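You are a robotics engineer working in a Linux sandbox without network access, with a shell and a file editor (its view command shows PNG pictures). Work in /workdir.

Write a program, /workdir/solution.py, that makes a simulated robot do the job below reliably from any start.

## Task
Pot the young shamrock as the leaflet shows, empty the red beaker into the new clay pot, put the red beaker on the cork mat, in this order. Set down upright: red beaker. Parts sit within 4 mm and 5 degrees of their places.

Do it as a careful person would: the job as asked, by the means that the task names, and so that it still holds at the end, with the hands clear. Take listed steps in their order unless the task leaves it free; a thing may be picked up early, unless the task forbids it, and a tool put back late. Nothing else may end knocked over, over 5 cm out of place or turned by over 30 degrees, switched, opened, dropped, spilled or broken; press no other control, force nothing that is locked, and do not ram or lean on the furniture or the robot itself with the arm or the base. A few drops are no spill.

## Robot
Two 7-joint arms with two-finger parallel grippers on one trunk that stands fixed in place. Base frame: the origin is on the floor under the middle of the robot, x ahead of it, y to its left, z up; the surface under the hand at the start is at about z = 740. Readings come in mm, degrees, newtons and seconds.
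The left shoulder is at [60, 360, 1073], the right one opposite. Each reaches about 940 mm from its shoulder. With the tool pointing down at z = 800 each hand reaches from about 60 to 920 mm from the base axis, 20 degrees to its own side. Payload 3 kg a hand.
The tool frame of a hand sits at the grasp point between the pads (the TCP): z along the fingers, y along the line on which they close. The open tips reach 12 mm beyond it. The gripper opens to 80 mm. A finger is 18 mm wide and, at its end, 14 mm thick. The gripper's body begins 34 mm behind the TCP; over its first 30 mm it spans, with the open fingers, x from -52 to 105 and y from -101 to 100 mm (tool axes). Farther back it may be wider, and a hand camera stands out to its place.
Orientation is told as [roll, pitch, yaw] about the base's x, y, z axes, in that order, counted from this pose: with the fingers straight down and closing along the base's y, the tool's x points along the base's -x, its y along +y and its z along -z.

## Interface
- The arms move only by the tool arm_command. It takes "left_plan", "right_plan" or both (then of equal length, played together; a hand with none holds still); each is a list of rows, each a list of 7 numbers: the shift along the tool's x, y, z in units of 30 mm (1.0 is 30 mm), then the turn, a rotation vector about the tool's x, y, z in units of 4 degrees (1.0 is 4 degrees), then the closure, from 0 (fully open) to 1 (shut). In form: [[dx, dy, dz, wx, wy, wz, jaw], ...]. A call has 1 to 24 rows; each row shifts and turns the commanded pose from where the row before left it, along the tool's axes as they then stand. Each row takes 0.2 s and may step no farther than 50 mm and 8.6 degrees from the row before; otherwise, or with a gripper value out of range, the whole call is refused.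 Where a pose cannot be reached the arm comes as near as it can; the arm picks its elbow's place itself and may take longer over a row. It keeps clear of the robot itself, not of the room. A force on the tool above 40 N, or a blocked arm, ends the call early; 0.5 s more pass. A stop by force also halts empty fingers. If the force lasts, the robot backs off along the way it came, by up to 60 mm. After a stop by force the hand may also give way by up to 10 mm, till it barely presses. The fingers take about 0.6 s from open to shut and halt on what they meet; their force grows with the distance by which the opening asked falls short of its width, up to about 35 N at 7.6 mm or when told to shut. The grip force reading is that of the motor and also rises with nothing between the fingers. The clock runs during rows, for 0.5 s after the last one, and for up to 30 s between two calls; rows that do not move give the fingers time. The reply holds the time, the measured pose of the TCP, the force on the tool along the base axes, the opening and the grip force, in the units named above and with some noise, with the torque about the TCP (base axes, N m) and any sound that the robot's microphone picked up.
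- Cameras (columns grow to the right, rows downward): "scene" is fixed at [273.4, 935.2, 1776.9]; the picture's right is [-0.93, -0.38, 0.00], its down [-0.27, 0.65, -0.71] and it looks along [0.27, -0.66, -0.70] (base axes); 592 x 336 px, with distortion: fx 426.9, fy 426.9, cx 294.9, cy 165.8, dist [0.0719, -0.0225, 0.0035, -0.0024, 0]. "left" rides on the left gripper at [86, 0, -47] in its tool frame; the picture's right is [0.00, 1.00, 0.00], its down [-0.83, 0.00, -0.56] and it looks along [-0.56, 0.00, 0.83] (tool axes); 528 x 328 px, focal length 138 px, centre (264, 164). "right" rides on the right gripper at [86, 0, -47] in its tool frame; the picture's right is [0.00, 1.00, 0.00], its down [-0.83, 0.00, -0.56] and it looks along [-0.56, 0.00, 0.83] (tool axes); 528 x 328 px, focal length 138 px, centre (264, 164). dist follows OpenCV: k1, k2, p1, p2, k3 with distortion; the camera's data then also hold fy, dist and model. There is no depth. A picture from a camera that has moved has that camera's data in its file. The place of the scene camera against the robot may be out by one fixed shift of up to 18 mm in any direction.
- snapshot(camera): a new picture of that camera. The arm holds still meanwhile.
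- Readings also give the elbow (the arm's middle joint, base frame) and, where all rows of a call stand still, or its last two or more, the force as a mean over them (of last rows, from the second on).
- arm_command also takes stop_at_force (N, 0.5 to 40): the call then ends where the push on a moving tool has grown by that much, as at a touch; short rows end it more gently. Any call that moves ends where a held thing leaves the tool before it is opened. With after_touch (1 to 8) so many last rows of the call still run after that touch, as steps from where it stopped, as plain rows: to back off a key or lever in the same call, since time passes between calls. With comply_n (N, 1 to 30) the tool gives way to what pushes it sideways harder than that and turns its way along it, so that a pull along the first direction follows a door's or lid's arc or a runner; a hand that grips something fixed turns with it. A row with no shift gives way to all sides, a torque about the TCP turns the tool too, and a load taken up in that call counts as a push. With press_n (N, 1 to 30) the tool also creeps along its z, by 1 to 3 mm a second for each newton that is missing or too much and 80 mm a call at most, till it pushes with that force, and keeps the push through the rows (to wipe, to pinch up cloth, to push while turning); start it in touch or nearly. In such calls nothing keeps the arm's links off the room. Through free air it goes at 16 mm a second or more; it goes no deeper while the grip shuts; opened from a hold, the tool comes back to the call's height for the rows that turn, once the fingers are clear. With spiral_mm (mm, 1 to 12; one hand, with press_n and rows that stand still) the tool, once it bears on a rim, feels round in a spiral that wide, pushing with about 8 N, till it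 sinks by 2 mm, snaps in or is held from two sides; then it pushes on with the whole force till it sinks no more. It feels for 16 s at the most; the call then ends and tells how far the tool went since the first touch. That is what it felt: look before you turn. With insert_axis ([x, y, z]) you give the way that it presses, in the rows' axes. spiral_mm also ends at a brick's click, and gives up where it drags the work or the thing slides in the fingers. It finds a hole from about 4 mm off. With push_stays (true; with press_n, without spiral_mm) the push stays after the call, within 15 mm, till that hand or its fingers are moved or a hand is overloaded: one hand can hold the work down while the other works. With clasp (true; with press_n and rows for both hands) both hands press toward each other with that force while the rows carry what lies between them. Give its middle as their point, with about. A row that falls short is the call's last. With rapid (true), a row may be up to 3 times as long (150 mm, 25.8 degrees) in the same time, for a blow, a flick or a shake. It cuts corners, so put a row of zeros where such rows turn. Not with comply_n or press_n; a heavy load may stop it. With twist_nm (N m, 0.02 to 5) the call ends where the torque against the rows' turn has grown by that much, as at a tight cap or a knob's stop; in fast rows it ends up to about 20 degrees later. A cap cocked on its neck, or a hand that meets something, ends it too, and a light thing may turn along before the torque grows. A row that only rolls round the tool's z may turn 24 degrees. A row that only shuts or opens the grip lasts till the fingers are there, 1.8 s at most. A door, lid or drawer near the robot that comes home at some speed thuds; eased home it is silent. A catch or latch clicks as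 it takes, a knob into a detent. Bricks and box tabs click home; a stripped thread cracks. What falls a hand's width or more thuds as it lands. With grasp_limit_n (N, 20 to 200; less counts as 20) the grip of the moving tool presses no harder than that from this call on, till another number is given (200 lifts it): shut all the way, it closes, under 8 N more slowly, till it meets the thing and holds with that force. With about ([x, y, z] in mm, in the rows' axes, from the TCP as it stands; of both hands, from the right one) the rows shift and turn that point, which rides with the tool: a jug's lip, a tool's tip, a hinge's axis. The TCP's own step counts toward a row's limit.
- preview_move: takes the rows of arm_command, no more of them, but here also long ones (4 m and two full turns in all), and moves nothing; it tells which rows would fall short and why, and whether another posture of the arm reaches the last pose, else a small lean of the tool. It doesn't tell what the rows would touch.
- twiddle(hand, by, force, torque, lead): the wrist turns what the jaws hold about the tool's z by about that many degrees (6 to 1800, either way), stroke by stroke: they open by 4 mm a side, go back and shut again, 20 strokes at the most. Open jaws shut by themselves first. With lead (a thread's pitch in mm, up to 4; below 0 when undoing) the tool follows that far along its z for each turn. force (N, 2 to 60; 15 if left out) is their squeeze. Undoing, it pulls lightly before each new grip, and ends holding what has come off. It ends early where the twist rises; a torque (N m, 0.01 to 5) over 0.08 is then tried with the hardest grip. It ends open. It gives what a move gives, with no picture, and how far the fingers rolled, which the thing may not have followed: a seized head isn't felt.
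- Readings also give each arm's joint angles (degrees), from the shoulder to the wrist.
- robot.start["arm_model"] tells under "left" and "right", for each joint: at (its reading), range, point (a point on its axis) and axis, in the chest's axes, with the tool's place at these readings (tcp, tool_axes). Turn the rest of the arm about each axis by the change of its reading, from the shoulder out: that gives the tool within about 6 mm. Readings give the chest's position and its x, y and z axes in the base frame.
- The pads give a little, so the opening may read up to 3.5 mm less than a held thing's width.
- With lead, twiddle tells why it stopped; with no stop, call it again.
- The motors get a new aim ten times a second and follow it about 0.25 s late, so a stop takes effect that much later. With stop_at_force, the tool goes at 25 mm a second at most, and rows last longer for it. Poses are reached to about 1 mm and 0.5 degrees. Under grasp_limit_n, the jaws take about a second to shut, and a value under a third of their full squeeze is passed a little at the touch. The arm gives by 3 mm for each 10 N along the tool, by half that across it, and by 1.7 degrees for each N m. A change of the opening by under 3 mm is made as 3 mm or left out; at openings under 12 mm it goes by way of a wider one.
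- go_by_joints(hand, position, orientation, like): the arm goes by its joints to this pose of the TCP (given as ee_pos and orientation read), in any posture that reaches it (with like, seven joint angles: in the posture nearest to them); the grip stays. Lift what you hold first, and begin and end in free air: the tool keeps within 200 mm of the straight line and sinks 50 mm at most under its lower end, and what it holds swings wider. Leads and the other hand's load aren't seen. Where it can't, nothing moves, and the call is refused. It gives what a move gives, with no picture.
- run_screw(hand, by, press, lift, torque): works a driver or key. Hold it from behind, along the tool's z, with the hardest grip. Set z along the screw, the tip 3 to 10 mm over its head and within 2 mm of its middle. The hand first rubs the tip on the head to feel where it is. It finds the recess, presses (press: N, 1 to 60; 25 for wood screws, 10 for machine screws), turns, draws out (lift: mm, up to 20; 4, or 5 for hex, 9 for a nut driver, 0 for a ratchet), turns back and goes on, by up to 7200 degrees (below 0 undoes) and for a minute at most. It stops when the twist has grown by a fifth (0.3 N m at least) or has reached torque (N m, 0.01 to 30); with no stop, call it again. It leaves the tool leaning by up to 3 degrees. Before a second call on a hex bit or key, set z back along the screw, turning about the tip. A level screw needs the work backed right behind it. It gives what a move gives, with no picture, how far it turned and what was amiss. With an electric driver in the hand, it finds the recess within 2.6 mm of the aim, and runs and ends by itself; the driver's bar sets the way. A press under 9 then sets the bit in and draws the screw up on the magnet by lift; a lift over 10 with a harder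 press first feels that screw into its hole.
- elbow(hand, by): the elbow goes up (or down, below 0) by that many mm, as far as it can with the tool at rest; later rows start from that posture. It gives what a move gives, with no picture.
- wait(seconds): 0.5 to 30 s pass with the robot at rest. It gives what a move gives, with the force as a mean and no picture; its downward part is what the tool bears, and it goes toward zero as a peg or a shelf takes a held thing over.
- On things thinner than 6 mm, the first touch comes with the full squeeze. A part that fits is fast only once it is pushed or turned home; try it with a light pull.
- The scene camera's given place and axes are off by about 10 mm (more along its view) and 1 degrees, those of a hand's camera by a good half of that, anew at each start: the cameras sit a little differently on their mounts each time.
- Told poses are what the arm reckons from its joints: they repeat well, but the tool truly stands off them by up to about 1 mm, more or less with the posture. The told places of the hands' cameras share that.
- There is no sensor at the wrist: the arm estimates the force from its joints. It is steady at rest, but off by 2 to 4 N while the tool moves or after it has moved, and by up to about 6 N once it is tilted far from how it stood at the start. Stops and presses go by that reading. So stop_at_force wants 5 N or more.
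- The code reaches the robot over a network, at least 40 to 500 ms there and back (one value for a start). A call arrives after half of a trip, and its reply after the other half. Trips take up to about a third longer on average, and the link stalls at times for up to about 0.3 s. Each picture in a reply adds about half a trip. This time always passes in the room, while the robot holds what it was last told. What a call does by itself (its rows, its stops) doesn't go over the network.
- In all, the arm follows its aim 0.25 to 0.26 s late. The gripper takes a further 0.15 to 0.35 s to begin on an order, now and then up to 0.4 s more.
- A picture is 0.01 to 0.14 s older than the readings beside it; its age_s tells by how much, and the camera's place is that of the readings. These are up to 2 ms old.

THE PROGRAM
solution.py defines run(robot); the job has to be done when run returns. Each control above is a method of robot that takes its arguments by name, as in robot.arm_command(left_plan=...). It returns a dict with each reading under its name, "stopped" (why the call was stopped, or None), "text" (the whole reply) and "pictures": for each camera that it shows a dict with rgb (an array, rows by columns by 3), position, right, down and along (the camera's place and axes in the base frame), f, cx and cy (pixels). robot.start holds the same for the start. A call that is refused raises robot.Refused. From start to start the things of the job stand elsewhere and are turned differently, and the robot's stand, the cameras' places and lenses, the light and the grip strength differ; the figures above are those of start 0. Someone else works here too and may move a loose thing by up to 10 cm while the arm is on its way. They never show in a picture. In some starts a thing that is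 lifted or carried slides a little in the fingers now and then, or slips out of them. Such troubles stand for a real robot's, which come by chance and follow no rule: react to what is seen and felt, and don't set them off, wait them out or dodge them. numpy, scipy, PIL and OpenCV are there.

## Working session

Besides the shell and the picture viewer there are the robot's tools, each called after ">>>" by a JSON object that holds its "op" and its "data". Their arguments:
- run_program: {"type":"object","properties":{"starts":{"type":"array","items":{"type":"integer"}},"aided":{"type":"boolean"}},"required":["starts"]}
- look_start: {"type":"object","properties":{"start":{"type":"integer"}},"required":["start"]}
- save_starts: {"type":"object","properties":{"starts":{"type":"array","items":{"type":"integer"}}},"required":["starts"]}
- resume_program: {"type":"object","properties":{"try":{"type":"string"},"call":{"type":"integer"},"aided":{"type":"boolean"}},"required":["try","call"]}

Start 0 reads:
time_s: 0.0
left_ee_pos: [526.3, 159.4, 1199.1]
left_orientation: [0.0, 0.0, 0.0]
left_contact_force: [0.0, 0.0, 0.0]
left_wrist_torque: [0.0, 0.0, 0.0]
left_opening: 80.1
left_grasp_force: 0.1
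left_joint angles: [17.4, -10.0, 5.4, 110.9, 0.9, 79.0, 22.6]
left_elbow: [82.9, 345.1, 1398.0]
right_ee_pos: [519.8, -254.6, 1114.4]
right_orientation: [0.0, 0.0, 0.0]
right_contact_force: [0.0, 0.0, 0.0]
right_wrist_torque: [0.0, 0.0, 0.0]
right_opening: 80.1
right_grasp_force: 0.0
right_joint angles: [5.7, -14.9, 6.7, 128.4, 1.9, 66.4, 11.4]
right_elbow: [57.1, -350.8, 1399.0]
chest position: [-0.1, -0.1, 1072.9]
chest axes: [[1.0, 0.0, 0.0], [0.0, 1.0, 0.0], [0.0, 0.0, 1.0]]
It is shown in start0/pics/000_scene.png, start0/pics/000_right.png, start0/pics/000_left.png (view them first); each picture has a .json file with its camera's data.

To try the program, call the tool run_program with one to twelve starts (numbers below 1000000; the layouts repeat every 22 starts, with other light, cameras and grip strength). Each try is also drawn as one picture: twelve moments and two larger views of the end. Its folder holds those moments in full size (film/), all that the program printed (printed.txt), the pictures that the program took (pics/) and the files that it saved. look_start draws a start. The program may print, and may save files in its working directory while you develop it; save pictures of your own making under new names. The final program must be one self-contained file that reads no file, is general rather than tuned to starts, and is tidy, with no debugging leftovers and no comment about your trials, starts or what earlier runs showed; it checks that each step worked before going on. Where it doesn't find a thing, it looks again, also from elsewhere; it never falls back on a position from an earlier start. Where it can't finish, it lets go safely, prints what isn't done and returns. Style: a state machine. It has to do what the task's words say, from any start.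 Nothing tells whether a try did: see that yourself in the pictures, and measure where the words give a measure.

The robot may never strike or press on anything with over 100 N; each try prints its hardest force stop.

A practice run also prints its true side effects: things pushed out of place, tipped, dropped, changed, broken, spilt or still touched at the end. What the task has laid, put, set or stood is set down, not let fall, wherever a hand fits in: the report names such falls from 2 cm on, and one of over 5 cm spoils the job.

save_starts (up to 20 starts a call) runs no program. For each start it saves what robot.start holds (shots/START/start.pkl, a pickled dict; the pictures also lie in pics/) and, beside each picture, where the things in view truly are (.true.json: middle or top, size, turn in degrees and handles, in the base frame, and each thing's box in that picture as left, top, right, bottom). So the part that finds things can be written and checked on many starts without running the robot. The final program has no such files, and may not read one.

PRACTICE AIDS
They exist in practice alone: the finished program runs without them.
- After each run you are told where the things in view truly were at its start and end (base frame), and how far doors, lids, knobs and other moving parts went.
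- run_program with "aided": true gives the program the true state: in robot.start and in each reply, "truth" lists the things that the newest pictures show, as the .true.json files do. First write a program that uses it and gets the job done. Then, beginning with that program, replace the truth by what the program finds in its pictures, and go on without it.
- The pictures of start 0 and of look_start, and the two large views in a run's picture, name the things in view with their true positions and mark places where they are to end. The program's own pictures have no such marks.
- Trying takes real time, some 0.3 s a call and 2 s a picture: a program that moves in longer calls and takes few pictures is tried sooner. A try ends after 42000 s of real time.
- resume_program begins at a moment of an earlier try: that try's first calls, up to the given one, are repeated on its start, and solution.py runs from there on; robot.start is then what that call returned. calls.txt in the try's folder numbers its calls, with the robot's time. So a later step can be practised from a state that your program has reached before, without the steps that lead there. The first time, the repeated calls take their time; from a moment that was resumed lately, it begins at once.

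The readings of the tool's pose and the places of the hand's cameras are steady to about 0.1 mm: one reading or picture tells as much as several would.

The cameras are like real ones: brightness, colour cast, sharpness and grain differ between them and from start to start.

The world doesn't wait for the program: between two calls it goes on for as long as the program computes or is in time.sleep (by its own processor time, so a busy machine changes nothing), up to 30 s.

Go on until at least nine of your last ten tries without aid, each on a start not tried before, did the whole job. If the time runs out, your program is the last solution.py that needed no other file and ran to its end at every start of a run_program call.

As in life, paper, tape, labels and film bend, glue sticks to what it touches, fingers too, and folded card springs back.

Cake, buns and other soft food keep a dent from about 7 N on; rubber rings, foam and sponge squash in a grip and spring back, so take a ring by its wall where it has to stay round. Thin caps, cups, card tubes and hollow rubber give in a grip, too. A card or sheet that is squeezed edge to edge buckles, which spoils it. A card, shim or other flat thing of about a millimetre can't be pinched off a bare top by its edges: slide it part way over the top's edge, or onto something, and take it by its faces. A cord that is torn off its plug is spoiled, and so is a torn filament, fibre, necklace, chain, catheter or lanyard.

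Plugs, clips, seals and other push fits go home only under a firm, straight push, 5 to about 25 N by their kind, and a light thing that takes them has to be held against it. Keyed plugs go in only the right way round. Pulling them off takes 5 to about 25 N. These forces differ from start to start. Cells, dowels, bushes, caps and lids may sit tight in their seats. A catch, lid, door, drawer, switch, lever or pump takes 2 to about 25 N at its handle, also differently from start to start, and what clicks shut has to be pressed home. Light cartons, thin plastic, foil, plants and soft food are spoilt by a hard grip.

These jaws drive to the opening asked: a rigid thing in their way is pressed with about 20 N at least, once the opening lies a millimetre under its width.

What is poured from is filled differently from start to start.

```bash
cd /workdir; ls -laR . | head -50; cat start0/pics/*.json; nproc; free -g; python3 -c "import cv2, scipy, numpy; print(cv2.__version__, scipy.__version__, numpy.__version__)"
```

```text
.:
total 16
drwxr-xr-x  4 agent agent 4096 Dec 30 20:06 .
drwxr-xr-x 22 root  root  4096 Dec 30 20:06 ..
drwxr-xr-x  2 agent agent 4096 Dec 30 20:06 pics
drwxr-xr-x  3 agent agent 4096 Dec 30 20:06 start0

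./pics:
total 8
drwxr-xr-x 2 agent agent 4096 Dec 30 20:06 .
drwxr-xr-x 4 agent agent 4096 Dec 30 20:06 ..

./start0:
total 12
drwxr-xr-x 3 agent agent 4096 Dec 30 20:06 .
drwxr-xr-x 4 agent agent 4096 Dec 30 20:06 ..
drwxr-xr-x 2 agent agent 4096 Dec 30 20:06 pics

./start0/pics:
total 824
drwxr-xr-x 2 agent agent   4096 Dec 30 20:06 .
drwxr-xr-x 3 agent agent   4096 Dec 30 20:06 ..
-rw-r--r-- 1 agent agent    189 Jan  1  1970 000_left.json
-rw-r--r-- 1 agent agent 253739 Jan  1  1970 000_left.png
-rw-r--r-- 1 agent agent    194 Jan  1  1970 000_right.json
-rw-r--r-- 1 agent agent 277770 Jan  1  1970 000_right.png
-rw-r--r-- 1 agent agent    275 Jan  1  1970 000_scene.json
-rw-r--r-- 1 agent agent 287042 Jan  1  1970 000_scene.png
{"position": [440.5, 160.5, 1245.7], "right": [-0.0004, 1.0, 0.0006], "down": [0.826, -0.0, 0.5636], "along": [0.5636, 0.0007, -0.826], "f": 138.4, "cx": 264.0, "cy": 164.0, "age_s": 0.026}{"position": [434.6, -253.9, 1162.4], "right": [-0.0005, 1.0, 0.0002], "down": [0.8265, 0.0003, 0.5629], "along": [0.5629, 0.0005, -0.8265], "f": 138.4, "cx": 264.0, "cy": 164.0, "age_s": 0.048}{"position": [273.4, 935.2, 1776.9], "right": [-0.9254, -0.379, 0.0], "down": [-0.2672, 0.6523, -0.7093], "along": [0.2688, -0.6564, -0.7049], "f": 426.9, "cx": 294.9, "cy": 165.8, "fy": 426.9, "dist": [0.0719, -0.0225, 0.0035, -0.0024, 0], "model": "radial", "age_s": 0.029}2
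               total        used        free      shared  buff/cache   available
Mem:               3           0           3           0           0           3
Swap:              0           0           0
4.12.0 1.16.1 2.3.5
```

View /workdir/start0/pics/000_scene.png

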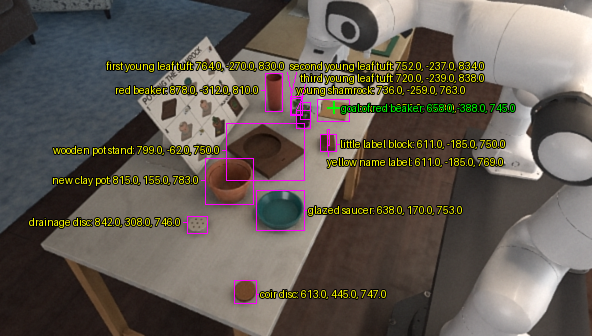

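View /workdir/start0/pics/000_right.png

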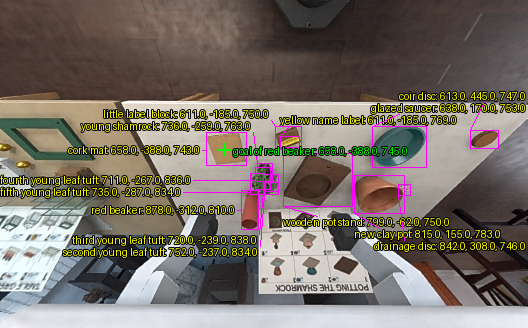

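View /workdir/start0/pics/000_left.png

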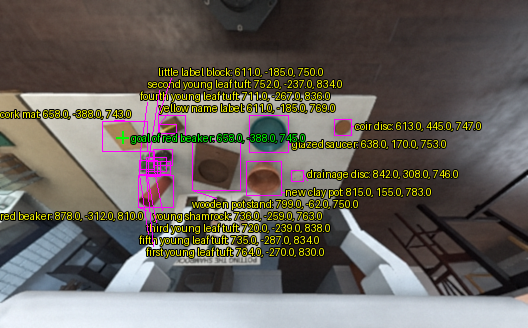

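>>> {"op": "save_starts", "data": {"starts": [0,1,2,3,4,5,6,7,8,9,10,11,12,13,14,15,16,17,18,19]}}

```text
shots/0: start.pkl, pics/000_scene.true.json, pics/000_right.true.json, pics/000_left.true.json
shots/1: start.pkl, pics/000_scene.true.json, pics/000_right.true.json, pics/000_left.true.json
shots/2: start.pkl, pics/000_scene.true.json, pics/000_right.true.json, pics/000_left.true.json
shots/3: start.pkl, pics/000_scene.true.json, pics/000_right.true.json, pics/000_left.true.json
shots/4: start.pkl, pics/000_scene.true.json, pics/000_right.true.json, pics/000_left.true.json
shots/5: start.pkl, pics/000_scene.true.json, pics/000_right.true.json, pics/000_left.true.json
shots/6: start.pkl, pics/000_scene.true.json, pics/000_right.true.json, pics/000_left.true.json
shots/7: start.pkl, pics/000_scene.true.json, pics/000_right.true.json, pics/000_left.true.json
shots/8: start.pkl, pics/000_scene.true.json, pics/000_right.true.json, pics/000_left.true.json
shots/9: start.pkl, pics/000_scene.true.json, pics/000_right.true.json, pics/000_left.true.json
shots/10: start.pkl, pics/000_scene.true.json, pics/000_right.true.json, pics/000_left.true.json
shots/11: start.pkl, pics/000_scene.true.json, pics/000_right.true.json, pics/000_left.true.json
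shots/12: start.pkl, pics/000_scene.true.json, pics/000_right.true.json, pics/000_left.true.json
shots/13: start.pkl, pics/000_scene.true.json, pics/000_right.true.json, pics/000_left.true.json
shots/14: start.pkl, pics/000_scene.true.json, pics/000_right.true.json, pics/000_left.true.json
shots/15: start.pkl, pics/000_scene.true.json, pics/000_right.true.json, pics/000_left.true.json
shots/16: start.pkl, pics/000_scene.true.json, pics/000_right.true.json, pics/000_left.true.json
shots/17: start.pkl, pics/000_scene.true.json, pics/000_right.true.json, pics/000_left.true.json
shots/18: start.pkl, pics/000_scene.true.json, pics/000_right.true.json, pics/000_left.true.json
shots/19: start.pkl, pics/000_scene.true.json, pics/000_right.true.json, pics/000_left.true.json
```

>>> {"op": "save_starts", "data": {"starts": [20,21,22,23,24,25]}}

```text
shots/20: start.pkl, pics/000_scene.true.json, pics/000_right.true.json, pics/000_left.true.json
shots/21: start.pkl, pics/000_scene.true.json, pics/000_right.true.json, pics/000_left.true.json
shots/22: start.pkl, pics/000_scene.true.json, pics/000_right.true.json, pics/000_left.true.json
shots/23: start.pkl, pics/000_scene.true.json, pics/000_right.true.json, pics/000_left.true.json
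shots/24: start.pkl, pics/000_scene.true.json, pics/000_right.true.json, pics/000_left.true.json
shots/25: start.pkl, pics/000_scene.true.json, pics/000_right.true.json, pics/000_left.true.json
```

```bash
cd /workdir; ls shots/0 shots/0/pics; cat shots/0/pics/000_scene.true.json; echo; python3 -c "
import pickle
d=pickle.load(open('shots/0/start.pkl','rb'))
for k,v in d.items():
    if k=='pictures':
        for c,p in v.items():
            print(c,{a:(b if a!='rgb' else b.shape) for a,b in p.items()})
    else: print(k,':',v)
"
```

```text
shots/0:
pics
start.pkl

shots/0/pics:
000_left.json
000_left.png
000_left.true.json
000_right.json
000_right.png
000_right.true.json
000_scene.json
000_scene.png
000_scene.true.json
{"time_s": 0.0, "things": [{"name": "wooden pot stand", "centre": [799.0, -62.0, 750.0], "size": [176.0, 208.0, 21.0], "yaw": -110.0, "tilt": 0, "foot_top_z": [740.0, 761.0], "box": [226, 123, 304, 180]}, {"name": "yellow name label", "centre": [611.0, -185.0, 769.0], "size": [56.0, 4.0, 44.0], "yaw": -66.0, "tilt": 0, "foot_top_z": [747.0, 791.0], "box": [327, 129, 329, 145]}, {"name": "glazed saucer", "centre": [638.0, 170.0, 753.0], "size": [143.0, 143.0, 27.0], "yaw": -9.0, "tilt": 0, "foot_top_z": [740.0, 767.0], "box": [256, 190, 304, 230]}, {"name": "new clay pot", "centre": [815.0, 155.0, 783.0], "size": [142.0, 142.0, 86.0], "yaw": -90.0, "tilt": 0, "foot_top_z": [740.0, 826.0], "box": [205, 158, 253, 204]}, {"name": "drainage disc", "centre": [842.0, 308.0, 746.0], "size": [56.0, 56.0, 12.0], "yaw": -101.0, "tilt": 0, "foot_top_z": [740.0, 752.0], "box": [187, 216, 207, 233]}, {"name": "coir disc", "centre": [613.0, 445.0, 747.0], "size": [56.0, 56.0, 13.0], "yaw": 102.0, "tilt": 0, "foot_top_z": [740.0, 753.0], "box": [234, 280, 256, 303]},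 {"name": "young shamrock", "centre": [736.0, -259.0, 763.0], "size": [55.0, 55.0, 46.0], "yaw": -36.0, "tilt": 0, "foot_top_z": [740.0, 786.0], "box": [296, 110, 310, 128]}, {"name": "red beaker", "centre": [878.0, -312.0, 810.0], "size": [60.0, 58.0, 140.0], "yaw": -62.0, "tilt": 0, "foot_top_z": [740.0, 880.0], "box": [265, 73, 282, 111]}, {"name": "cork mat", "top": [658.0, -388.0, 745.0], "size": [100.0, 100.0], "yaw": 8.0}, {"name": "fourth young leaf tuft", "centre": [711.0, -267.0, 836.0], "moves": "turns", "axis": [0.29, -0.96, 0.0], "pivot": [728.0, -262.0, 788.0], "now": 0.0, "shut_open": [-45.0, 60.0]}, {"name": "third young leaf tuft", "centre": [720.0, -239.0, 838.0], "moves": "turns", "axis": [-0.82, -0.57, 0.0], "pivot": [732.0, -253.0, 788.0], "now": 0.0, "shut_open": [-45.0, 60.0], "box": [300, 102, 310, 119]}, {"name": "fifth young leaf tuft", "centre": [735.0, -287.0, 834.0], "moves": "turns", "axis": [1.0, -0.02, 0.0], "pivot": [736.0, -267.0, 788.0], "now": 0.0, "shut_open": [-45.0, 60.0]}, {"name": "second young leaf tuft", "centre": [752.0, -237.0, 834.0], "moves": "turns", "axis": [-0.8, 0.6, 0.0], "pivot": [741.0, -253.0, 788.0], "now": 0.0, "shut_open": [-45.0, 60.0], "box": [290, 98, 302, 115]}, {"name": "first young leaf tuft", "centre": [764.0, -270.0, 830.0], "moves": "turns", "axis": [0.33, 0.95, 0.0], "pivot": [744.0, -262.0, 788.0], "now": 0.0, "shut_open": [-45.0, 60.0], "box": [291, 96, 302, 114]}, {"name": "little label block", "centre": [611.0, -185.0, 750.0], "size": [68.0, 50.0, 21.0], "yaw": -66.0, "tilt": 0, "foot_top_z": [740.0, 761.0], "box": [320, 134, 336, 151]}, {"name": "cork mat", "centre": [658.0, -388.0, 743.0], "size": [110.0, 110.0, 6.0], "yaw": 8.0, "tilt": 0, "foot_top_z": [740.0, 746.0], "box": [317, 99, 349, 121]}]}
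stopped : None
text : time_s: 0.0
left_ee_pos: [526.3, 159.4, 1199.1]
left_orientation: [0.0, 0.0, 0.0]
left_contact_force: [0.0, 0.0, 0.0]
left_wrist_torque: [0.0, 0.0, 0.0]
left_opening: 80.1
left_grasp_force: 0.1
left_joint angles: [17.4, -10.0, 5.4, 110.9, 0.9, 79.0, 22.6]
left_elbow: [82.9, 345.1, 1398.0]
right_ee_pos: [519.8, -254.6, 1114.4]
right_orientation: [0.0, 0.0, 0.0]
right_contact_force: [0.0, 0.0, 0.0]
right_wrist_torque: [0.0, 0.0, 0.0]
right_opening: 80.1
right_grasp_force: 0.0
right_joint angles: [5.7, -14.9, 6.7, 128.4, 1.9, 66.4, 11.4]
right_elbow: [57.1, -350.8, 1399.0]
chest position: [-0.1, -0.1, 1072.9]
chest axes: [[1.0, 0.0, 0.0], [0.0, 1.0, 0.0], [0.0, 0.0, 1.0]]
time_s : 0.0
left_ee_pos : [526.3, 159.4, 1199.1]
left_orientation : [0.0, 0.0, 0.0]
left_contact_force : [0.0, 0.0, 0.0]
left_wrist_torque : [0.0, 0.0, 0.0]
left_opening : 80.1
left_grasp_force : 0.1
left_joint angles : [17.4, -10.0, 5.4, 110.9, 0.9, 79.0, 22.6]
left_elbow : [82.9, 345.1, 1398.0]
right_ee_pos : [519.8, -254.6, 1114.4]
right_orientation : [0.0, 0.0, 0.0]
right_contact_force : [0.0, 0.0, 0.0]
right_wrist_torque : [0.0, 0.0, 0.0]
right_opening : 80.1
right_grasp_force : 0.0
right_joint angles : [5.7, -14.9, 6.7, 128.4, 1.9, 66.4, 11.4]
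right_elbow : [57.1, -350.8, 1399.0]
chest position : [-0.1, -0.1, 1072.9]
chest axes : [[1.0, 0.0, 0.0], [0.0, 1.0, 0.0], [0.0, 0.0, 1.0]]
scene {'position': array([ 273.4,  935.2, 1776.9]), 'right': array([-0.9254, -0.379 ,  0.    ]), 'down': array([-0.2672,  0.6523, -0.7093]), 'along': array([ 0.2688, -0.6564, -0.7049]), 'f': 426.9, 'cx': 294.9, 'cy': 165.8, 'fy': 426.9, 'dist': array([ 0.0719, -0.0225,  0.0035, -0.0024,  0.    ]), 'model': 'radial', 'age_s': 0.029, 'rgb': (336, 592, 3)}
right {'position': array([ 434.6, -253.9, 1162.4]), 'right': array([-5.e-04,  1.e+00,  2.e-04]), 'down': array([8.265e-01, 3.000e-04, 5.629e-01]), 'along': array([ 5.629e-01,  5.000e-04, -8.265e-01]), 'f': 138.4, 'cx': 264.0, 'cy': 164.0, 'age_s': 0.048, 'rgb': (328, 528, 3)}
left {'position': array([ 440.5,  160.5, 1245.7]), 'right': array([-4.e-04,  1.e+00,  6.e-04]), 'down': array([ 0.826 , -0.    ,  0.5636]), 'along': array([ 5.636e-01,  7.000e-04, -8.260e-01]), 'f': 138.4, 'cx': 264.0, 'cy': 164.0, 'age_s': 0.026, 'rgb': (328, 528, 3)}
arm_model : {'left': {'at': [17.43, -9.98, 5.35, 110.93, 0.94, 78.96, 22.55], 'range': [[-164.0, 164.0], [-99.0, 99.0], [-164.0, 164.0], [6.0, 174.0], [-164.0, 164.0], [-33.0, 179.0], [-209.0, 119.0]], 'point': [[60.0, 360.0, 0.0], [60.0, 360.0, 0.0], [7.8, 376.4, 311.2], [82.6, 344.8, 325.5], [444.9, 193.2, 333.2], [444.9, 193.2, 333.2], [526.2, 159.4, 226.3]], 'axis': [[0.0, 0.0, -1.0], [0.2995, 0.9541, 0.0], [0.1653, -0.0519, -0.9849], [0.3859, 0.9224, 0.0162], [-0.9068, 0.376, 0.1907], [0.383, 0.9237, 0.0], [-0.0007, 0.0003, 1.0]], 'slides': [False, False, False, False, False, False, False], 'tcp': [526.3, 159.4, 126.3], 'tool_axes': [[-1.0, -0.0005, -0.0007], [-0.0005, 1.0, -0.0003], [0.0007, -0.0003, -1.0]]}, 'right': {'at': [5.67, -14.93, 6.73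, 128.43, 1.88, 66.43, 11.41], 'range': [[-164.0, 164.0], [-99.0, 99.0], [-164.0, 164.0], [6.0, 174.0], [-164.0, 164.0], [-33.0, 179.0], [-209.0, 119.0]], 'point': [[60.0, -360.0, 0.0], [60.0, -360.0, 0.0], [-21.0, -368.0, 305.3], [56.8, -350.6, 326.4], [433.6, -271.8, 248.4], [433.6, -271.8, 248.4], [519.8, -254.4, 141.4]], 'axis': [[0.0, 0.0, 1.0], [-0.0988, 0.9951, 0.0], [-0.2564, -0.0254, 0.9662], [-0.2107, 0.9771, -0.0302], [0.8983, 0.1814, -0.4001], [-0.198, 0.9802, -0.0002], [-0.0002, -0.0002, -1.0]], 'slides': [False, False, False, False, False, False, False], 'tcp': [519.8, -254.4, 41.4], 'tool_axes': [[-1.0, -0.0001, 0.0002], [-0.0001, 1.0, -0.0002], [-0.0002, -0.0002, -1.0]]}}
```

```bash
cd /workdir; mkdir -p tmp; cat > tools.py <<'E'
import pickle, json, numpy as np, cv2
from PIL import Image
def start(n): return pickle.load(open(f'/workdir/shots/{n}/start.pkl','rb'))
def truth(n):
    out={}
    for c in ('scene','right','left'):
        for t in json.load(open(f'/workdir/shots/{n}/pics/000_{c}.true.json'))['things']:
            if t['name']=='cork mat' and 'top' in t: out['cork top']=t
            else: out.setdefault(t['name'],t)
    return out
def up(im,k): return cv2.resize(im,None,fx=k,fy=k,interpolation=cv2.INTER_CUBIC)
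def save(p,im): Image.fromarray(im).save(p)
def sheet(ims,cols):
    h=max(i.shape[0] for i in ims); w=max(i.shape[1] for i in ims)
    rows=(len(ims)+cols-1)//cols
    o=np.zeros((rows*h,cols*w,3),np.uint8)
    for k,i in enumerate(ims):
        o[k//cols*h:k//cols*h+i.shape[0],k%cols*w:k%cols*w+i.shape[1]]=i
    return o
E
python3 -c "
from tools import *
s=start(0)
save('tmp/a.png',up(s['pictures']['scene']['rgb'],3))
save('tmp/b.png',up(s['pictures']['right']['rgb'][::-1,::-1],3))
for n in range(26):
    t=truth(n)
    print(n, start(n)['left_ee_pos'], start(n)['right_ee_pos'])
    for k,v in t.items():
        if 'size' in v and 'centre' in v and n<6: print('    ',k,v['centre'],v['size'],v['yaw'],v['foot_top_z'])
"
```

```text
0 [526.3, 159.4, 1199.1] [519.8, -254.6, 1114.4]
     wooden pot stand [799.0, -62.0, 750.0] [176.0, 208.0, 21.0] -110.0 [740.0, 761.0]
     yellow name label [611.0, -185.0, 769.0] [56.0, 4.0, 44.0] -66.0 [747.0, 791.0]
     glazed saucer [638.0, 170.0, 753.0] [143.0, 143.0, 27.0] -9.0 [740.0, 767.0]
     new clay pot [815.0, 155.0, 783.0] [142.0, 142.0, 86.0] -90.0 [740.0, 826.0]
     drainage disc [842.0, 308.0, 746.0] [56.0, 56.0, 12.0] -101.0 [740.0, 752.0]
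     coir disc [613.0, 445.0, 747.0] [56.0, 56.0, 13.0] 102.0 [740.0, 753.0]
     young shamrock [736.0, -259.0, 763.0] [55.0, 55.0, 46.0] -36.0 [740.0, 786.0]
     red beaker [878.0, -312.0, 810.0] [60.0, 58.0, 140.0] -62.0 [740.0, 880.0]
     little label block [611.0, -185.0, 750.0] [68.0, 50.0, 21.0] -66.0 [740.0, 761.0]
     cork mat [658.0, -388.0, 743.0] [110.0, 110.0, 6.0] 8.0 [740.0, 746.0]
1 [561.3, 187.9, 1124.1] [516.2, -283.3, 1130.0]
     wooden pot stand [815.0, -55.0, 750.0] [176.0, 208.0, 21.0] -97.0 [740.0, 761.0]
     yellow name label [632.0, -222.0, 769.0] [56.0, 4.0, 44.0] -104.0 [747.0, 791.0]
     glazed saucer [592.0, 110.0, 753.0] [143.0, 143.0, 27.0] 177.0 [740.0, 767.0]
     new clay pot [826.0, 201.0, 783.0] [142.0, 142.0, 86.0] -81.0 [740.0, 826.0]
     drainage disc [592.0, 293.0, 746.0] [56.0, 56.0, 12.0] -47.0 [740.0, 752.0]
     coir disc [780.0, 340.0, 747.0] [56.0, 56.0, 13.0] 86.0 [740.0, 753.0]
     young shamrock [804.0, -223.0, 763.0] [55.0, 55.0, 46.0] 8.0 [740.0, 786.0]
     red beaker [842.0, -348.0, 810.0] [60.0, 58.0, 140.0] -130.0 [740.0, 880.0]
     little label block [632.0, -222.0, 750.0] [68.0, 50.0, 21.0] -104.0 [740.0, 761.0]
     cork mat [652.0, -360.0, 743.0] [110.0, 110.0, 6.0] 30.0 [740.0, 746.0]
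2 [591.3, 206.9, 1200.2] [600.3, -293.0, 1102.9]
     wooden pot stand [787.0, 32.0, 750.0] [176.0, 208.0, 21.0] 7.0 [740.0, 761.0]
     yellow name label [623.0, -75.0, 769.0] [56.0, 4.0, 44.0] -109.0 [747.0, 791.0]
     glazed saucer [629.0, 288.0, 753.0] [143.0, 143.0, 27.0] 36.0 [740.0, 767.0]
     new clay pot [857.0, 389.0, 783.0] [142.0, 142.0, 86.0] 113.0 [740.0, 826.0]
     drainage disc [569.0, 468.0, 746.0] [56.0, 56.0, 12.0] 135.0 [740.0, 752.0]
     coir disc [691.0, 504.0, 747.0] [56.0, 56.0, 13.0] -70.0 [740.0, 753.0]
     young shamrock [805.0, -151.0, 763.0] [55.0, 55.0, 46.0] 12.0 [740.0, 786.0]
     red beaker [783.0, -391.0, 810.0] [60.0, 58.0, 140.0] 35.0 [740.0, 880.0]
     cork mat [647.0, -246.0, 743.0] [110.0, 110.0, 6.0] -43.0 [740.0, 746.0]
     little label block [623.0, -75.0, 750.0] [68.0, 50.0, 21.0] -109.0 [740.0, 761.0]
3 [605.7, 191.4, 1119.7] [490.4, -215.6, 1170.8]
     wooden pot stand [741.0, 20.0, 750.0] [176.0, 208.0, 21.0] -89.0 [740.0, 761.0]
     yellow name label [632.0, -127.0, 769.0] [56.0, 4.0, 44.0] -100.0 [747.0, 791.0]
     glazed saucer [639.0, 271.0, 753.0] [143.0, 143.0, 27.0] -81.0 [740.0, 767.0]
     new clay pot [852.0, 247.0, 783.0] [142.0, 142.0, 86.0] -76.0 [740.0, 826.0]
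     drainage disc [782.0, 441.0, 746.0] [56.0, 56.0, 12.0] -102.0 [740.0, 752.0]
     coir disc [615.0, 434.0, 747.0] [56.0, 56.0, 13.0] 7.0 [740.0, 753.0]
     young shamrock [670.0, -422.0, 763.0] [55.0, 55.0, 46.0] 180.0 [740.0, 786.0]
     red beaker [753.0, -165.0, 810.0] [60.0, 58.0, 140.0] 157.0 [740.0, 880.0]
4 [587.1, 345.7, 1107.0] [621.8, -232.8, 1100.7]
     wooden pot stand [677.0, 42.0, 750.0] [176.0, 208.0, 21.0] -63.0 [740.0, 761.0]
     yellow name label [623.0, -138.0, 769.0] [56.0, 4.0, 44.0] -99.0 [747.0, 791.0]
     glazed saucer [651.0, 270.0, 753.0] [143.0, 143.0, 27.0] -168.0 [740.0, 767.0]
     new clay pot [854.0, 396.0, 783.0] [142.0, 142.0, 86.0] 87.0 [740.0, 826.0]
     drainage disc [583.0, 439.0, 746.0] [56.0, 56.0, 12.0] -116.0 [740.0, 752.0]
     coir disc [717.0, 411.0, 747.0] [56.0, 56.0, 13.0] 50.0 [740.0, 753.0]
     young shamrock [745.0, -314.0, 763.0] [55.0, 55.0, 46.0] 125.0 [740.0, 786.0]
     red beaker [787.0, -162.0, 810.0] [60.0, 58.0, 140.0] 85.0 [740.0, 880.0]
     little label block [623.0, -138.0, 750.0] [68.0, 50.0, 21.0] -99.0 [740.0, 761.0]
     cork mat [589.0, -290.0, 743.0] [110.0, 110.0, 6.0] -87.0 [740.0, 746.0]
5 [505.9, 199.6, 1172.1] [518.5, -283.2, 1149.6]
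     wooden pot stand [825.0, -74.0, 750.0] [176.0, 208.0, 21.0] -103.0 [740.0, 761.0]
     yellow name label [619.0, -177.0, 769.0] [56.0, 4.0, 44.0] -100.0 [747.0, 791.0]
     glazed saucer [604.0, 239.0, 753.0] [143.0, 143.0, 27.0] -179.0 [740.0, 767.0]
     new clay pot [765.0, 288.0, 783.0] [142.0, 142.0, 86.0] 89.0 [740.0, 826.0]
     drainage disc [590.0, 386.0, 746.0] [56.0, 56.0, 12.0] -158.0 [740.0, 752.0]
     coir disc [742.0, 449.0, 747.0] [56.0, 56.0, 13.0] -146.0 [740.0, 753.0]
     young shamrock [622.0, -1.0, 763.0] [55.0, 55.0, 46.0] 142.0 [740.0, 786.0]
     red beaker [863.0, -316.0, 810.0] [60.0, 58.0, 140.0] 91.0 [740.0, 880.0]
     little label block [619.0, -177.0, 750.0] [68.0, 50.0, 21.0] -100.0 [740.0, 761.0]
     cork mat [653.0, -369.0, 743.0] [110.0, 110.0, 6.0] -50.0 [740.0, 746.0]
6 [510.1, 104.5, 1135.2] [496.4, -450.8, 1133.5]
7 [675.1, 180.5, 1160.1] [558.7, -349.3, 1104.2]
8 [671.5, 139.2, 1156.3] [498.3, -262.5, 1147.8]
9 [502.0, 175.6, 1106.3] [557.3, -265.5, 1182.5]
10 [624.4, 263.4, 1119.9] [586.2, -229.8, 1199.1]
11 [651.2, 211.9, 1194.3] [543.1, -319.0, 1127.2]
12 [521.9, 217.9, 1115.7] [598.3, -299.6, 1202.6]
13 [616.8, 115.2, 1119.3] [495.7, -458.4, 1154.1]
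14 [560.9, 215.2, 1135.0] [464.6, -313.5, 1104.6]
15 [620.3, 135.4, 1098.5] [523.6, -289.1, 1116.8]
16 [576.0, 197.8, 1122.4] [514.5, -273.3, 1170.3]
17 [648.2, 256.6, 1113.5] [517.8, -216.9, 1109.8]
18 [533.9, 169.7, 1176.2] [589.0, -375.1, 1188.8]
19 [569.9, 262.0, 1204.8] [561.5, -178.9, 1195.3]
20 [524.8, 257.9, 1105.6] [511.2, -242.3, 1125.2]
21 [582.9, 239.6, 1133.1] [469.3, -303.8, 1184.1]
22 [566.8, 176.9, 1125.2] [458.8, -256.9, 1173.2]
23 [570.9, 154.5, 1142.7] [424.6, -294.5, 1185.4]
24 [529.5, 279.9, 1129.6] [522.3, -162.4, 1135.8]
25 [649.9, 216.8, 1145.8] [483.7, -196.1, 1205.9]
```

View /workdir/tmp/a.png

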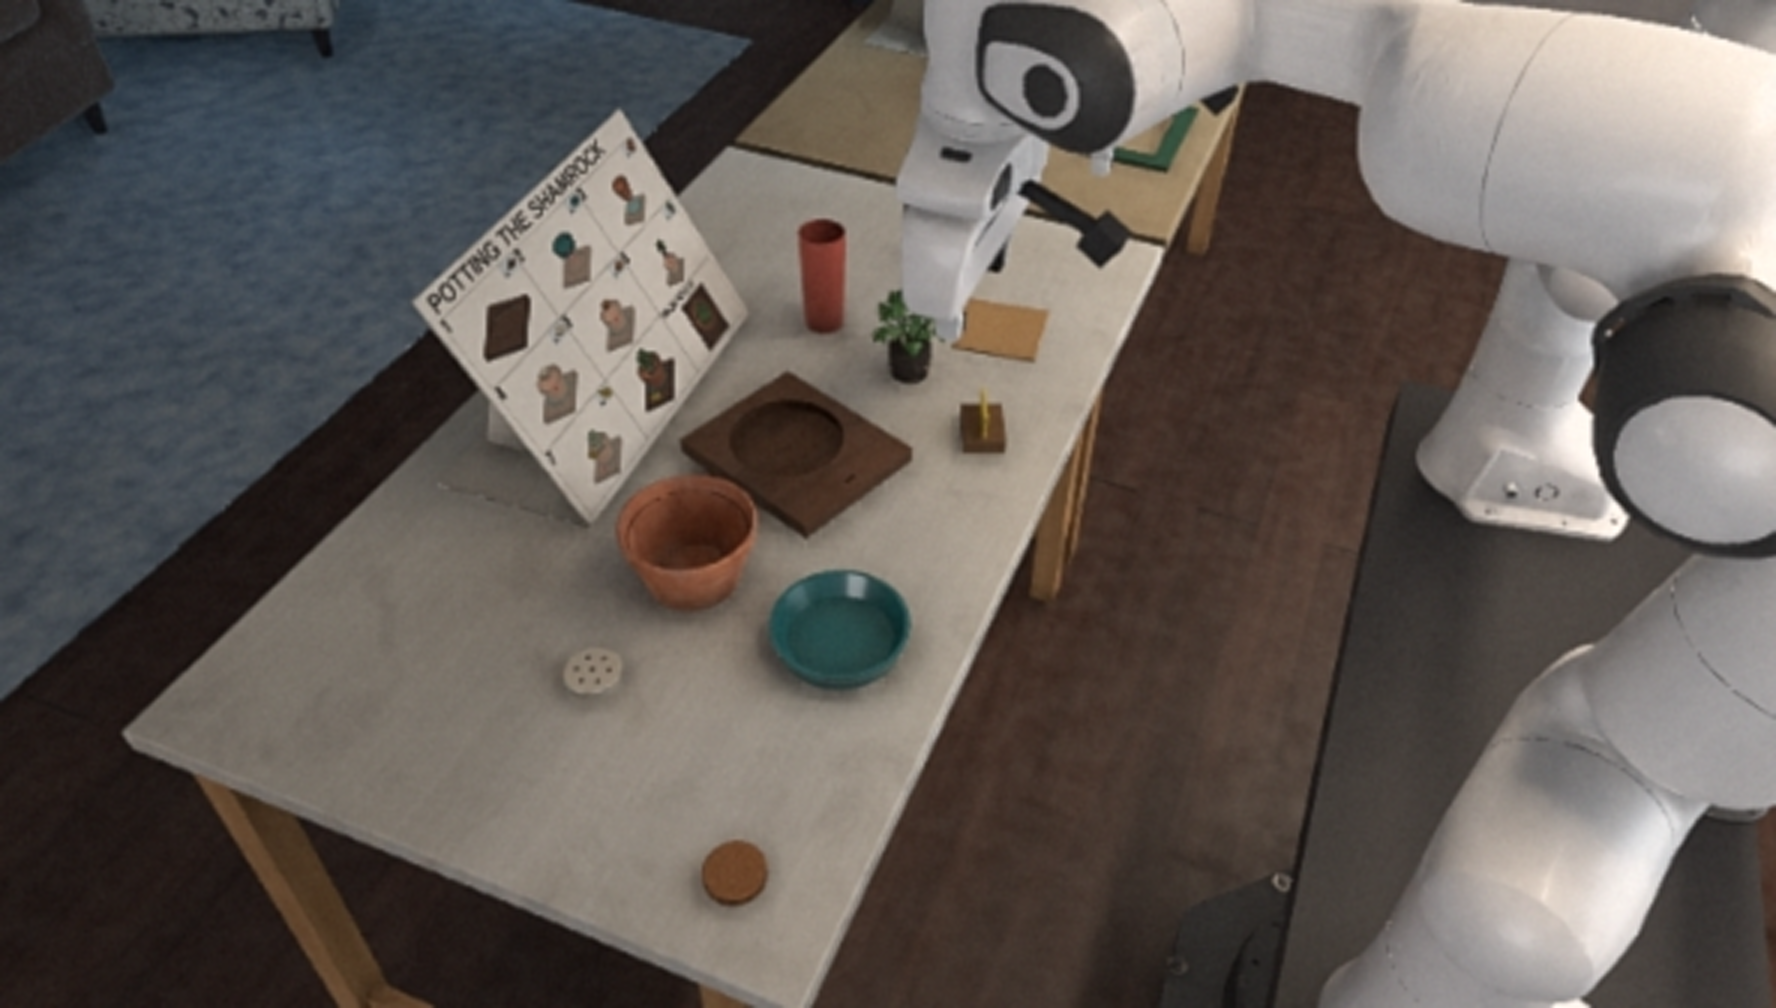

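View /workdir/tmp/b.png

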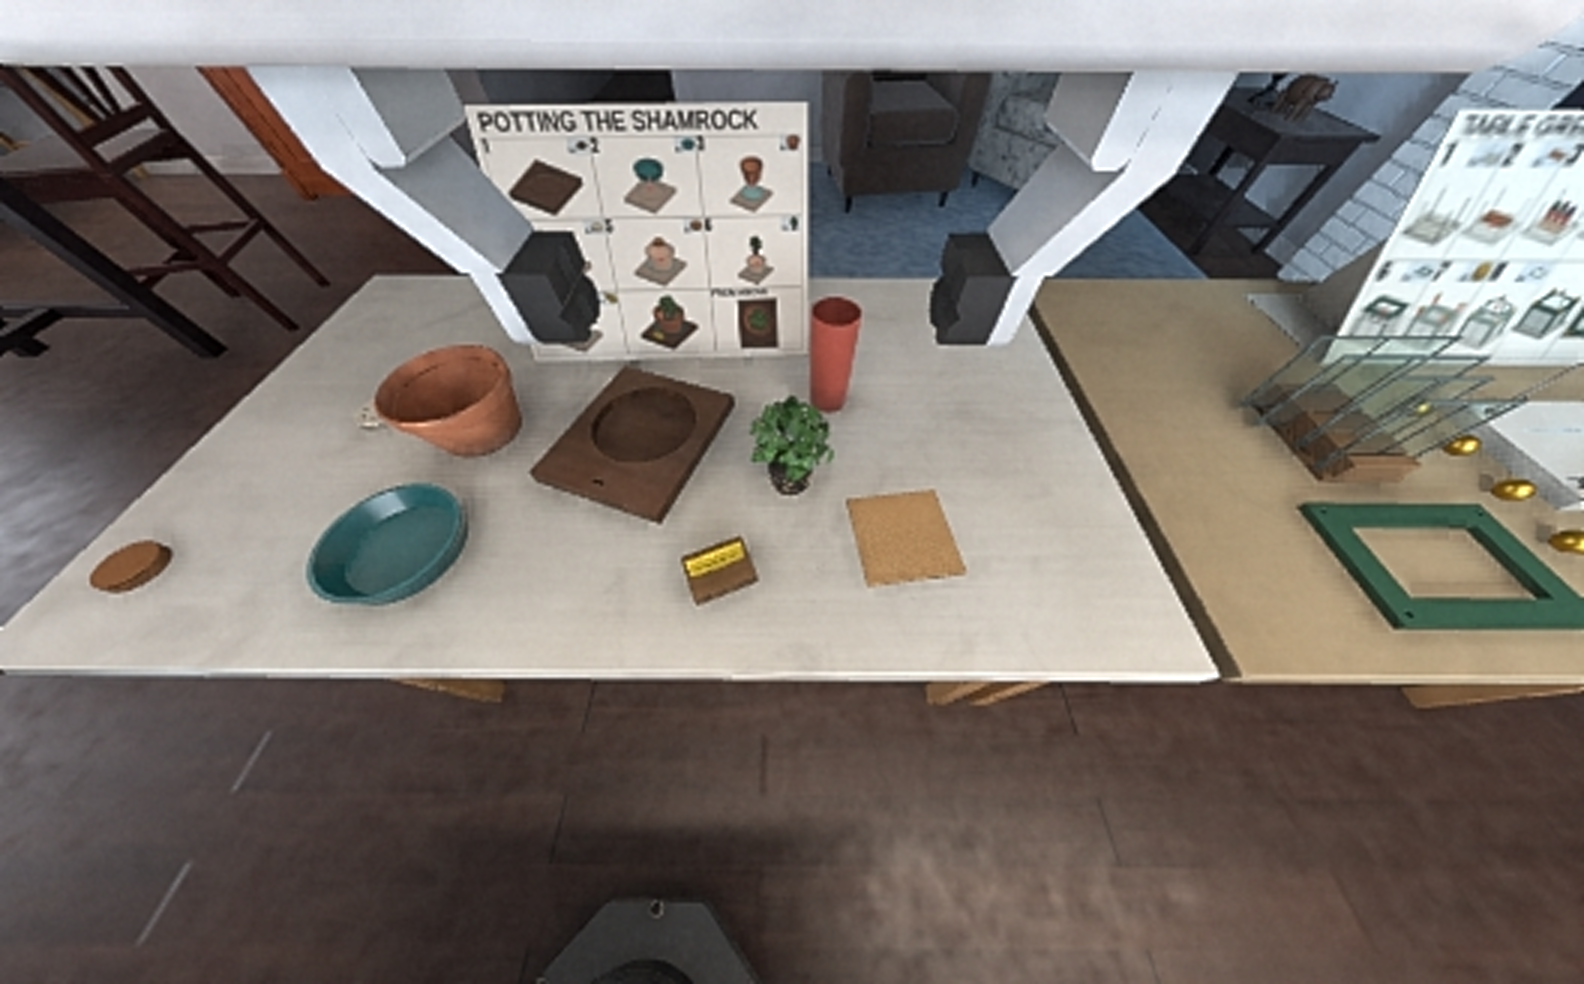

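```bash
cd /workdir; python3 -c "
from tools import *
for j in range(2):
    save(f'tmp/s{j}.png',sheet([start(n)['pictures']['scene']['rgb'] for n in range(j*12,j*12+12)],3))
    save(f'tmp/r{j}.png',sheet([start(n)['pictures']['right']['rgb'][::-1,::-1] for n in range(j*12,j*12+12)],3))
names=['wooden pot stand','glazed saucer','new clay pot','drainage disc','coir disc','young shamrock','yellow name label','red beaker','cork mat']
print(names)
for n in range(26):
    t=truth(n)
    print(n, ' | '.join(('%4d %4d %4d'%(t[k]['centre'][0],t[k]['centre'][1],t[k]['yaw']) if k in t else ' '*14) for k in names))
S={}
for n in range(26):
    for k,v in truth(n).items():
        S.setdefault(k,set()).add(str((v.get('size'),v.get('foot_top_z'))))
for k in S: print(k,S[k])
"
```

```text
['wooden pot stand', 'glazed saucer', 'new clay pot', 'drainage disc', 'coir disc', 'young shamrock', 'yellow name label', 'red beaker', 'cork mat']
0  799  -62 -110 |  638  170   -9 |  815  155  -90 |  842  308 -101 |  613  445  102 |  736 -259  -36 |  611 -185  -66 |  878 -312  -62 |  658 -388    8
1  815  -55  -97 |  592  110  177 |  826  201  -81 |  592  293  -47 |  780  340   86 |  804 -223    8 |  632 -222 -104 |  842 -348 -130 |  652 -360   30
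2  787   32    7 |  629  288   36 |  857  389  113 |  569  468  135 |  691  504  -70 |  805 -151   12 |  623  -75 -109 |  783 -391   35 |  647 -246  -43
3  741   20  -89 |  639  271  -81 |  852  247  -76 |  782  441 -102 |  615  434    7 |  670 -422  180 |  632 -127 -100 |  753 -165  157 |               
4  677   42  -63 |  651  270 -168 |  854  396   87 |  583  439 -116 |  717  411   50 |  745 -314  125 |  623 -138  -99 |  787 -162   85 |  589 -290  -87
5  825  -74 -103 |  604  239 -179 |  765  288   89 |  590  386 -158 |  742  449 -146 |  622   -1  142 |  619 -177 -100 |  863 -316   91 |  653 -369  -50
6  777 -128  170 |  579  125   49 |  823  127  -66 |  587  -81  -30 |  802  365 -135 |  851 -303 -164 |  591 -256  -67 |  774 -474  117 |  608 -420   -1
7  790   17  -84 |  758  406  171 |  734  223 -177 |  604   92   88 |  615  495 -107 |  840 -154   45 |  616  -98 -112 |  663 -397  152 |  588 -211   91
8  644  -73  -92 |  855  298  -52 |  633  181  176 |  805   76  131 |  857  -25 -115 |  901 -130 -116 |  609 -264  -98 |  705 -257  -72 |               
9  608    9   -2 |  620  215  -87 |  828  218  -86 |  716  345 -166 |  884  352   17 |  746   82  -90 |  612 -154 -101 |  750 -309  -45 |               
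10  811  -81 -161 |  614  257  -95 |  815  276  168 |  599  392   75 |  842  442   24 |  781 -320  138 |  648  -86  -95 |  557  -79  -76 |               
11  816  -64  -80 |  624  147 -173 |  834  158  -66 |  648  360 -155 |  553  382  111 |  774 -291  130 |  618 -166 -115 |  779 -395  159 |  638 -369  -94
12  731   28   70 |  685  309 -176 |  851  290   89 |  594  445 -104 |  731  514 -168 |  795 -197  -58 |  681 -157  -85 |  770 -323   75 |               
13  805 -172  -81 |  623  104  -31 |  827   35   -6 |  653  277   17 |  869  288   35 |  762 -368 -156 |  606 -288 -100 |  850 -505  160 |               
14  766  -48  -84 |  612  168 -167 |  809  149  -88 |  611  332  127 |  835  313   22 |  822 -199   78 |  688 -228 -119 |  800 -322   32 |  642 -393 -178
15  812  -82 -110 |  604  166  111 |  829  148  -73 |  755  321  152 |  630  384  109 |  803 -316   89 |  609 -144  -70 |  762 -401   75 |  651 -374  -86
16  788 -122  -96 |  627  153   59 |  835   89  -17 |  599  312  -96 |  852  261  -57 |  611 -178 -173 |  641 -301 -118 |  862 -295 -178 |               
17  769  -23  -91 |  648  228   -1 |  867  312   82 |  642  467 -122 |  774  154  -65 |  823 -156   -2 |  627 -185 -111 |  572  -20  -14 |  729 -318  124
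18  814 -247 -133 |  633   99 -139 |  841   67  111 |  772  415   -7 |  633  260   78 |  563 -259   -8 |  640 -245  -90 |  588  -89  -42 |  605 -371  -87
19  766   30   -2 |  581  285 -114 |  802  271  -66 |  566  469  144 |  919  421    4 |  877 -241   70 |  616  -68  -73 |  754 -204  -40 |               
20  770   21  105 |  631  238  103 |  842  262 -101 |  567  405   18 |  696  391  -16 |  827 -150  113 |  630 -148  -67 |  718 -236    0 |  608 -316  -79
21  764  -71  -89 |  657  156  -86 |  839  196 -105 |  592  296  154 |  905  375  -97 |  779 -325  -88 |  631 -218  -63 |  744 -236 -176 |               
22  799  -62 -110 |  638  170   -9 |  815  155  -90 |  842  308 -101 |  613  445  102 |  736 -259  -36 |  611 -185  -66 |  878 -312  -62 |               
23  815  -55  -97 |  592  110  177 |  826  201  -81 |  592  293  -47 |  780  340   86 |  804 -223    8 |  632 -222 -104 |  842 -348 -130 |               
24  787   32    7 |  629  288   36 |  856  389  113 |  569  468  135 |  691  504  -70 |  805 -151   12 |  623  -75 -109 |  783 -391   35 |  647 -246  -43
25  741   20  -89 |  639  271  -81 |  852  247  -76 |  782  441 -102 |  615  434    7 |  670 -422  180 |  632 -127 -100 |  753 -165  157 |               
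wooden pot stand {'([176.0, 208.0, 21.0], [740.0, 761.0])'}
yellow name label {'([56.0, 4.0, 44.0], [747.0, 791.0])'}
glazed saucer {'([143.0, 143.0, 27.0], [740.0, 767.0])'}
new clay pot {'([142.0, 142.0, 86.0], [740.0, 826.0])'}
drainage disc {'([56.0, 56.0, 12.0], [740.0, 752.0])'}
coir disc {'([56.0, 56.0, 13.0], [740.0, 753.0])'}
young shamrock {'([55.0, 55.0, 46.0], [740.0, 786.0])'}
red beaker {'([60.0, 58.0, 140.0], [740.0, 880.0])'}
cork top {'([100.0, 100.0], None)'}
fourth young leaf tuft {'(None, None)'}
third young leaf tuft {'(None, None)'}
fifth young leaf tuft {'(None, None)'}
second young leaf tuft {'(None, None)'}
first young leaf tuft {'(None, None)'}
little label block {'([68.0, 50.0, 21.0], [740.0, 761.0])'}
cork mat {'([110.0, 110.0, 6.0], [740.0, 746.0])'}
```

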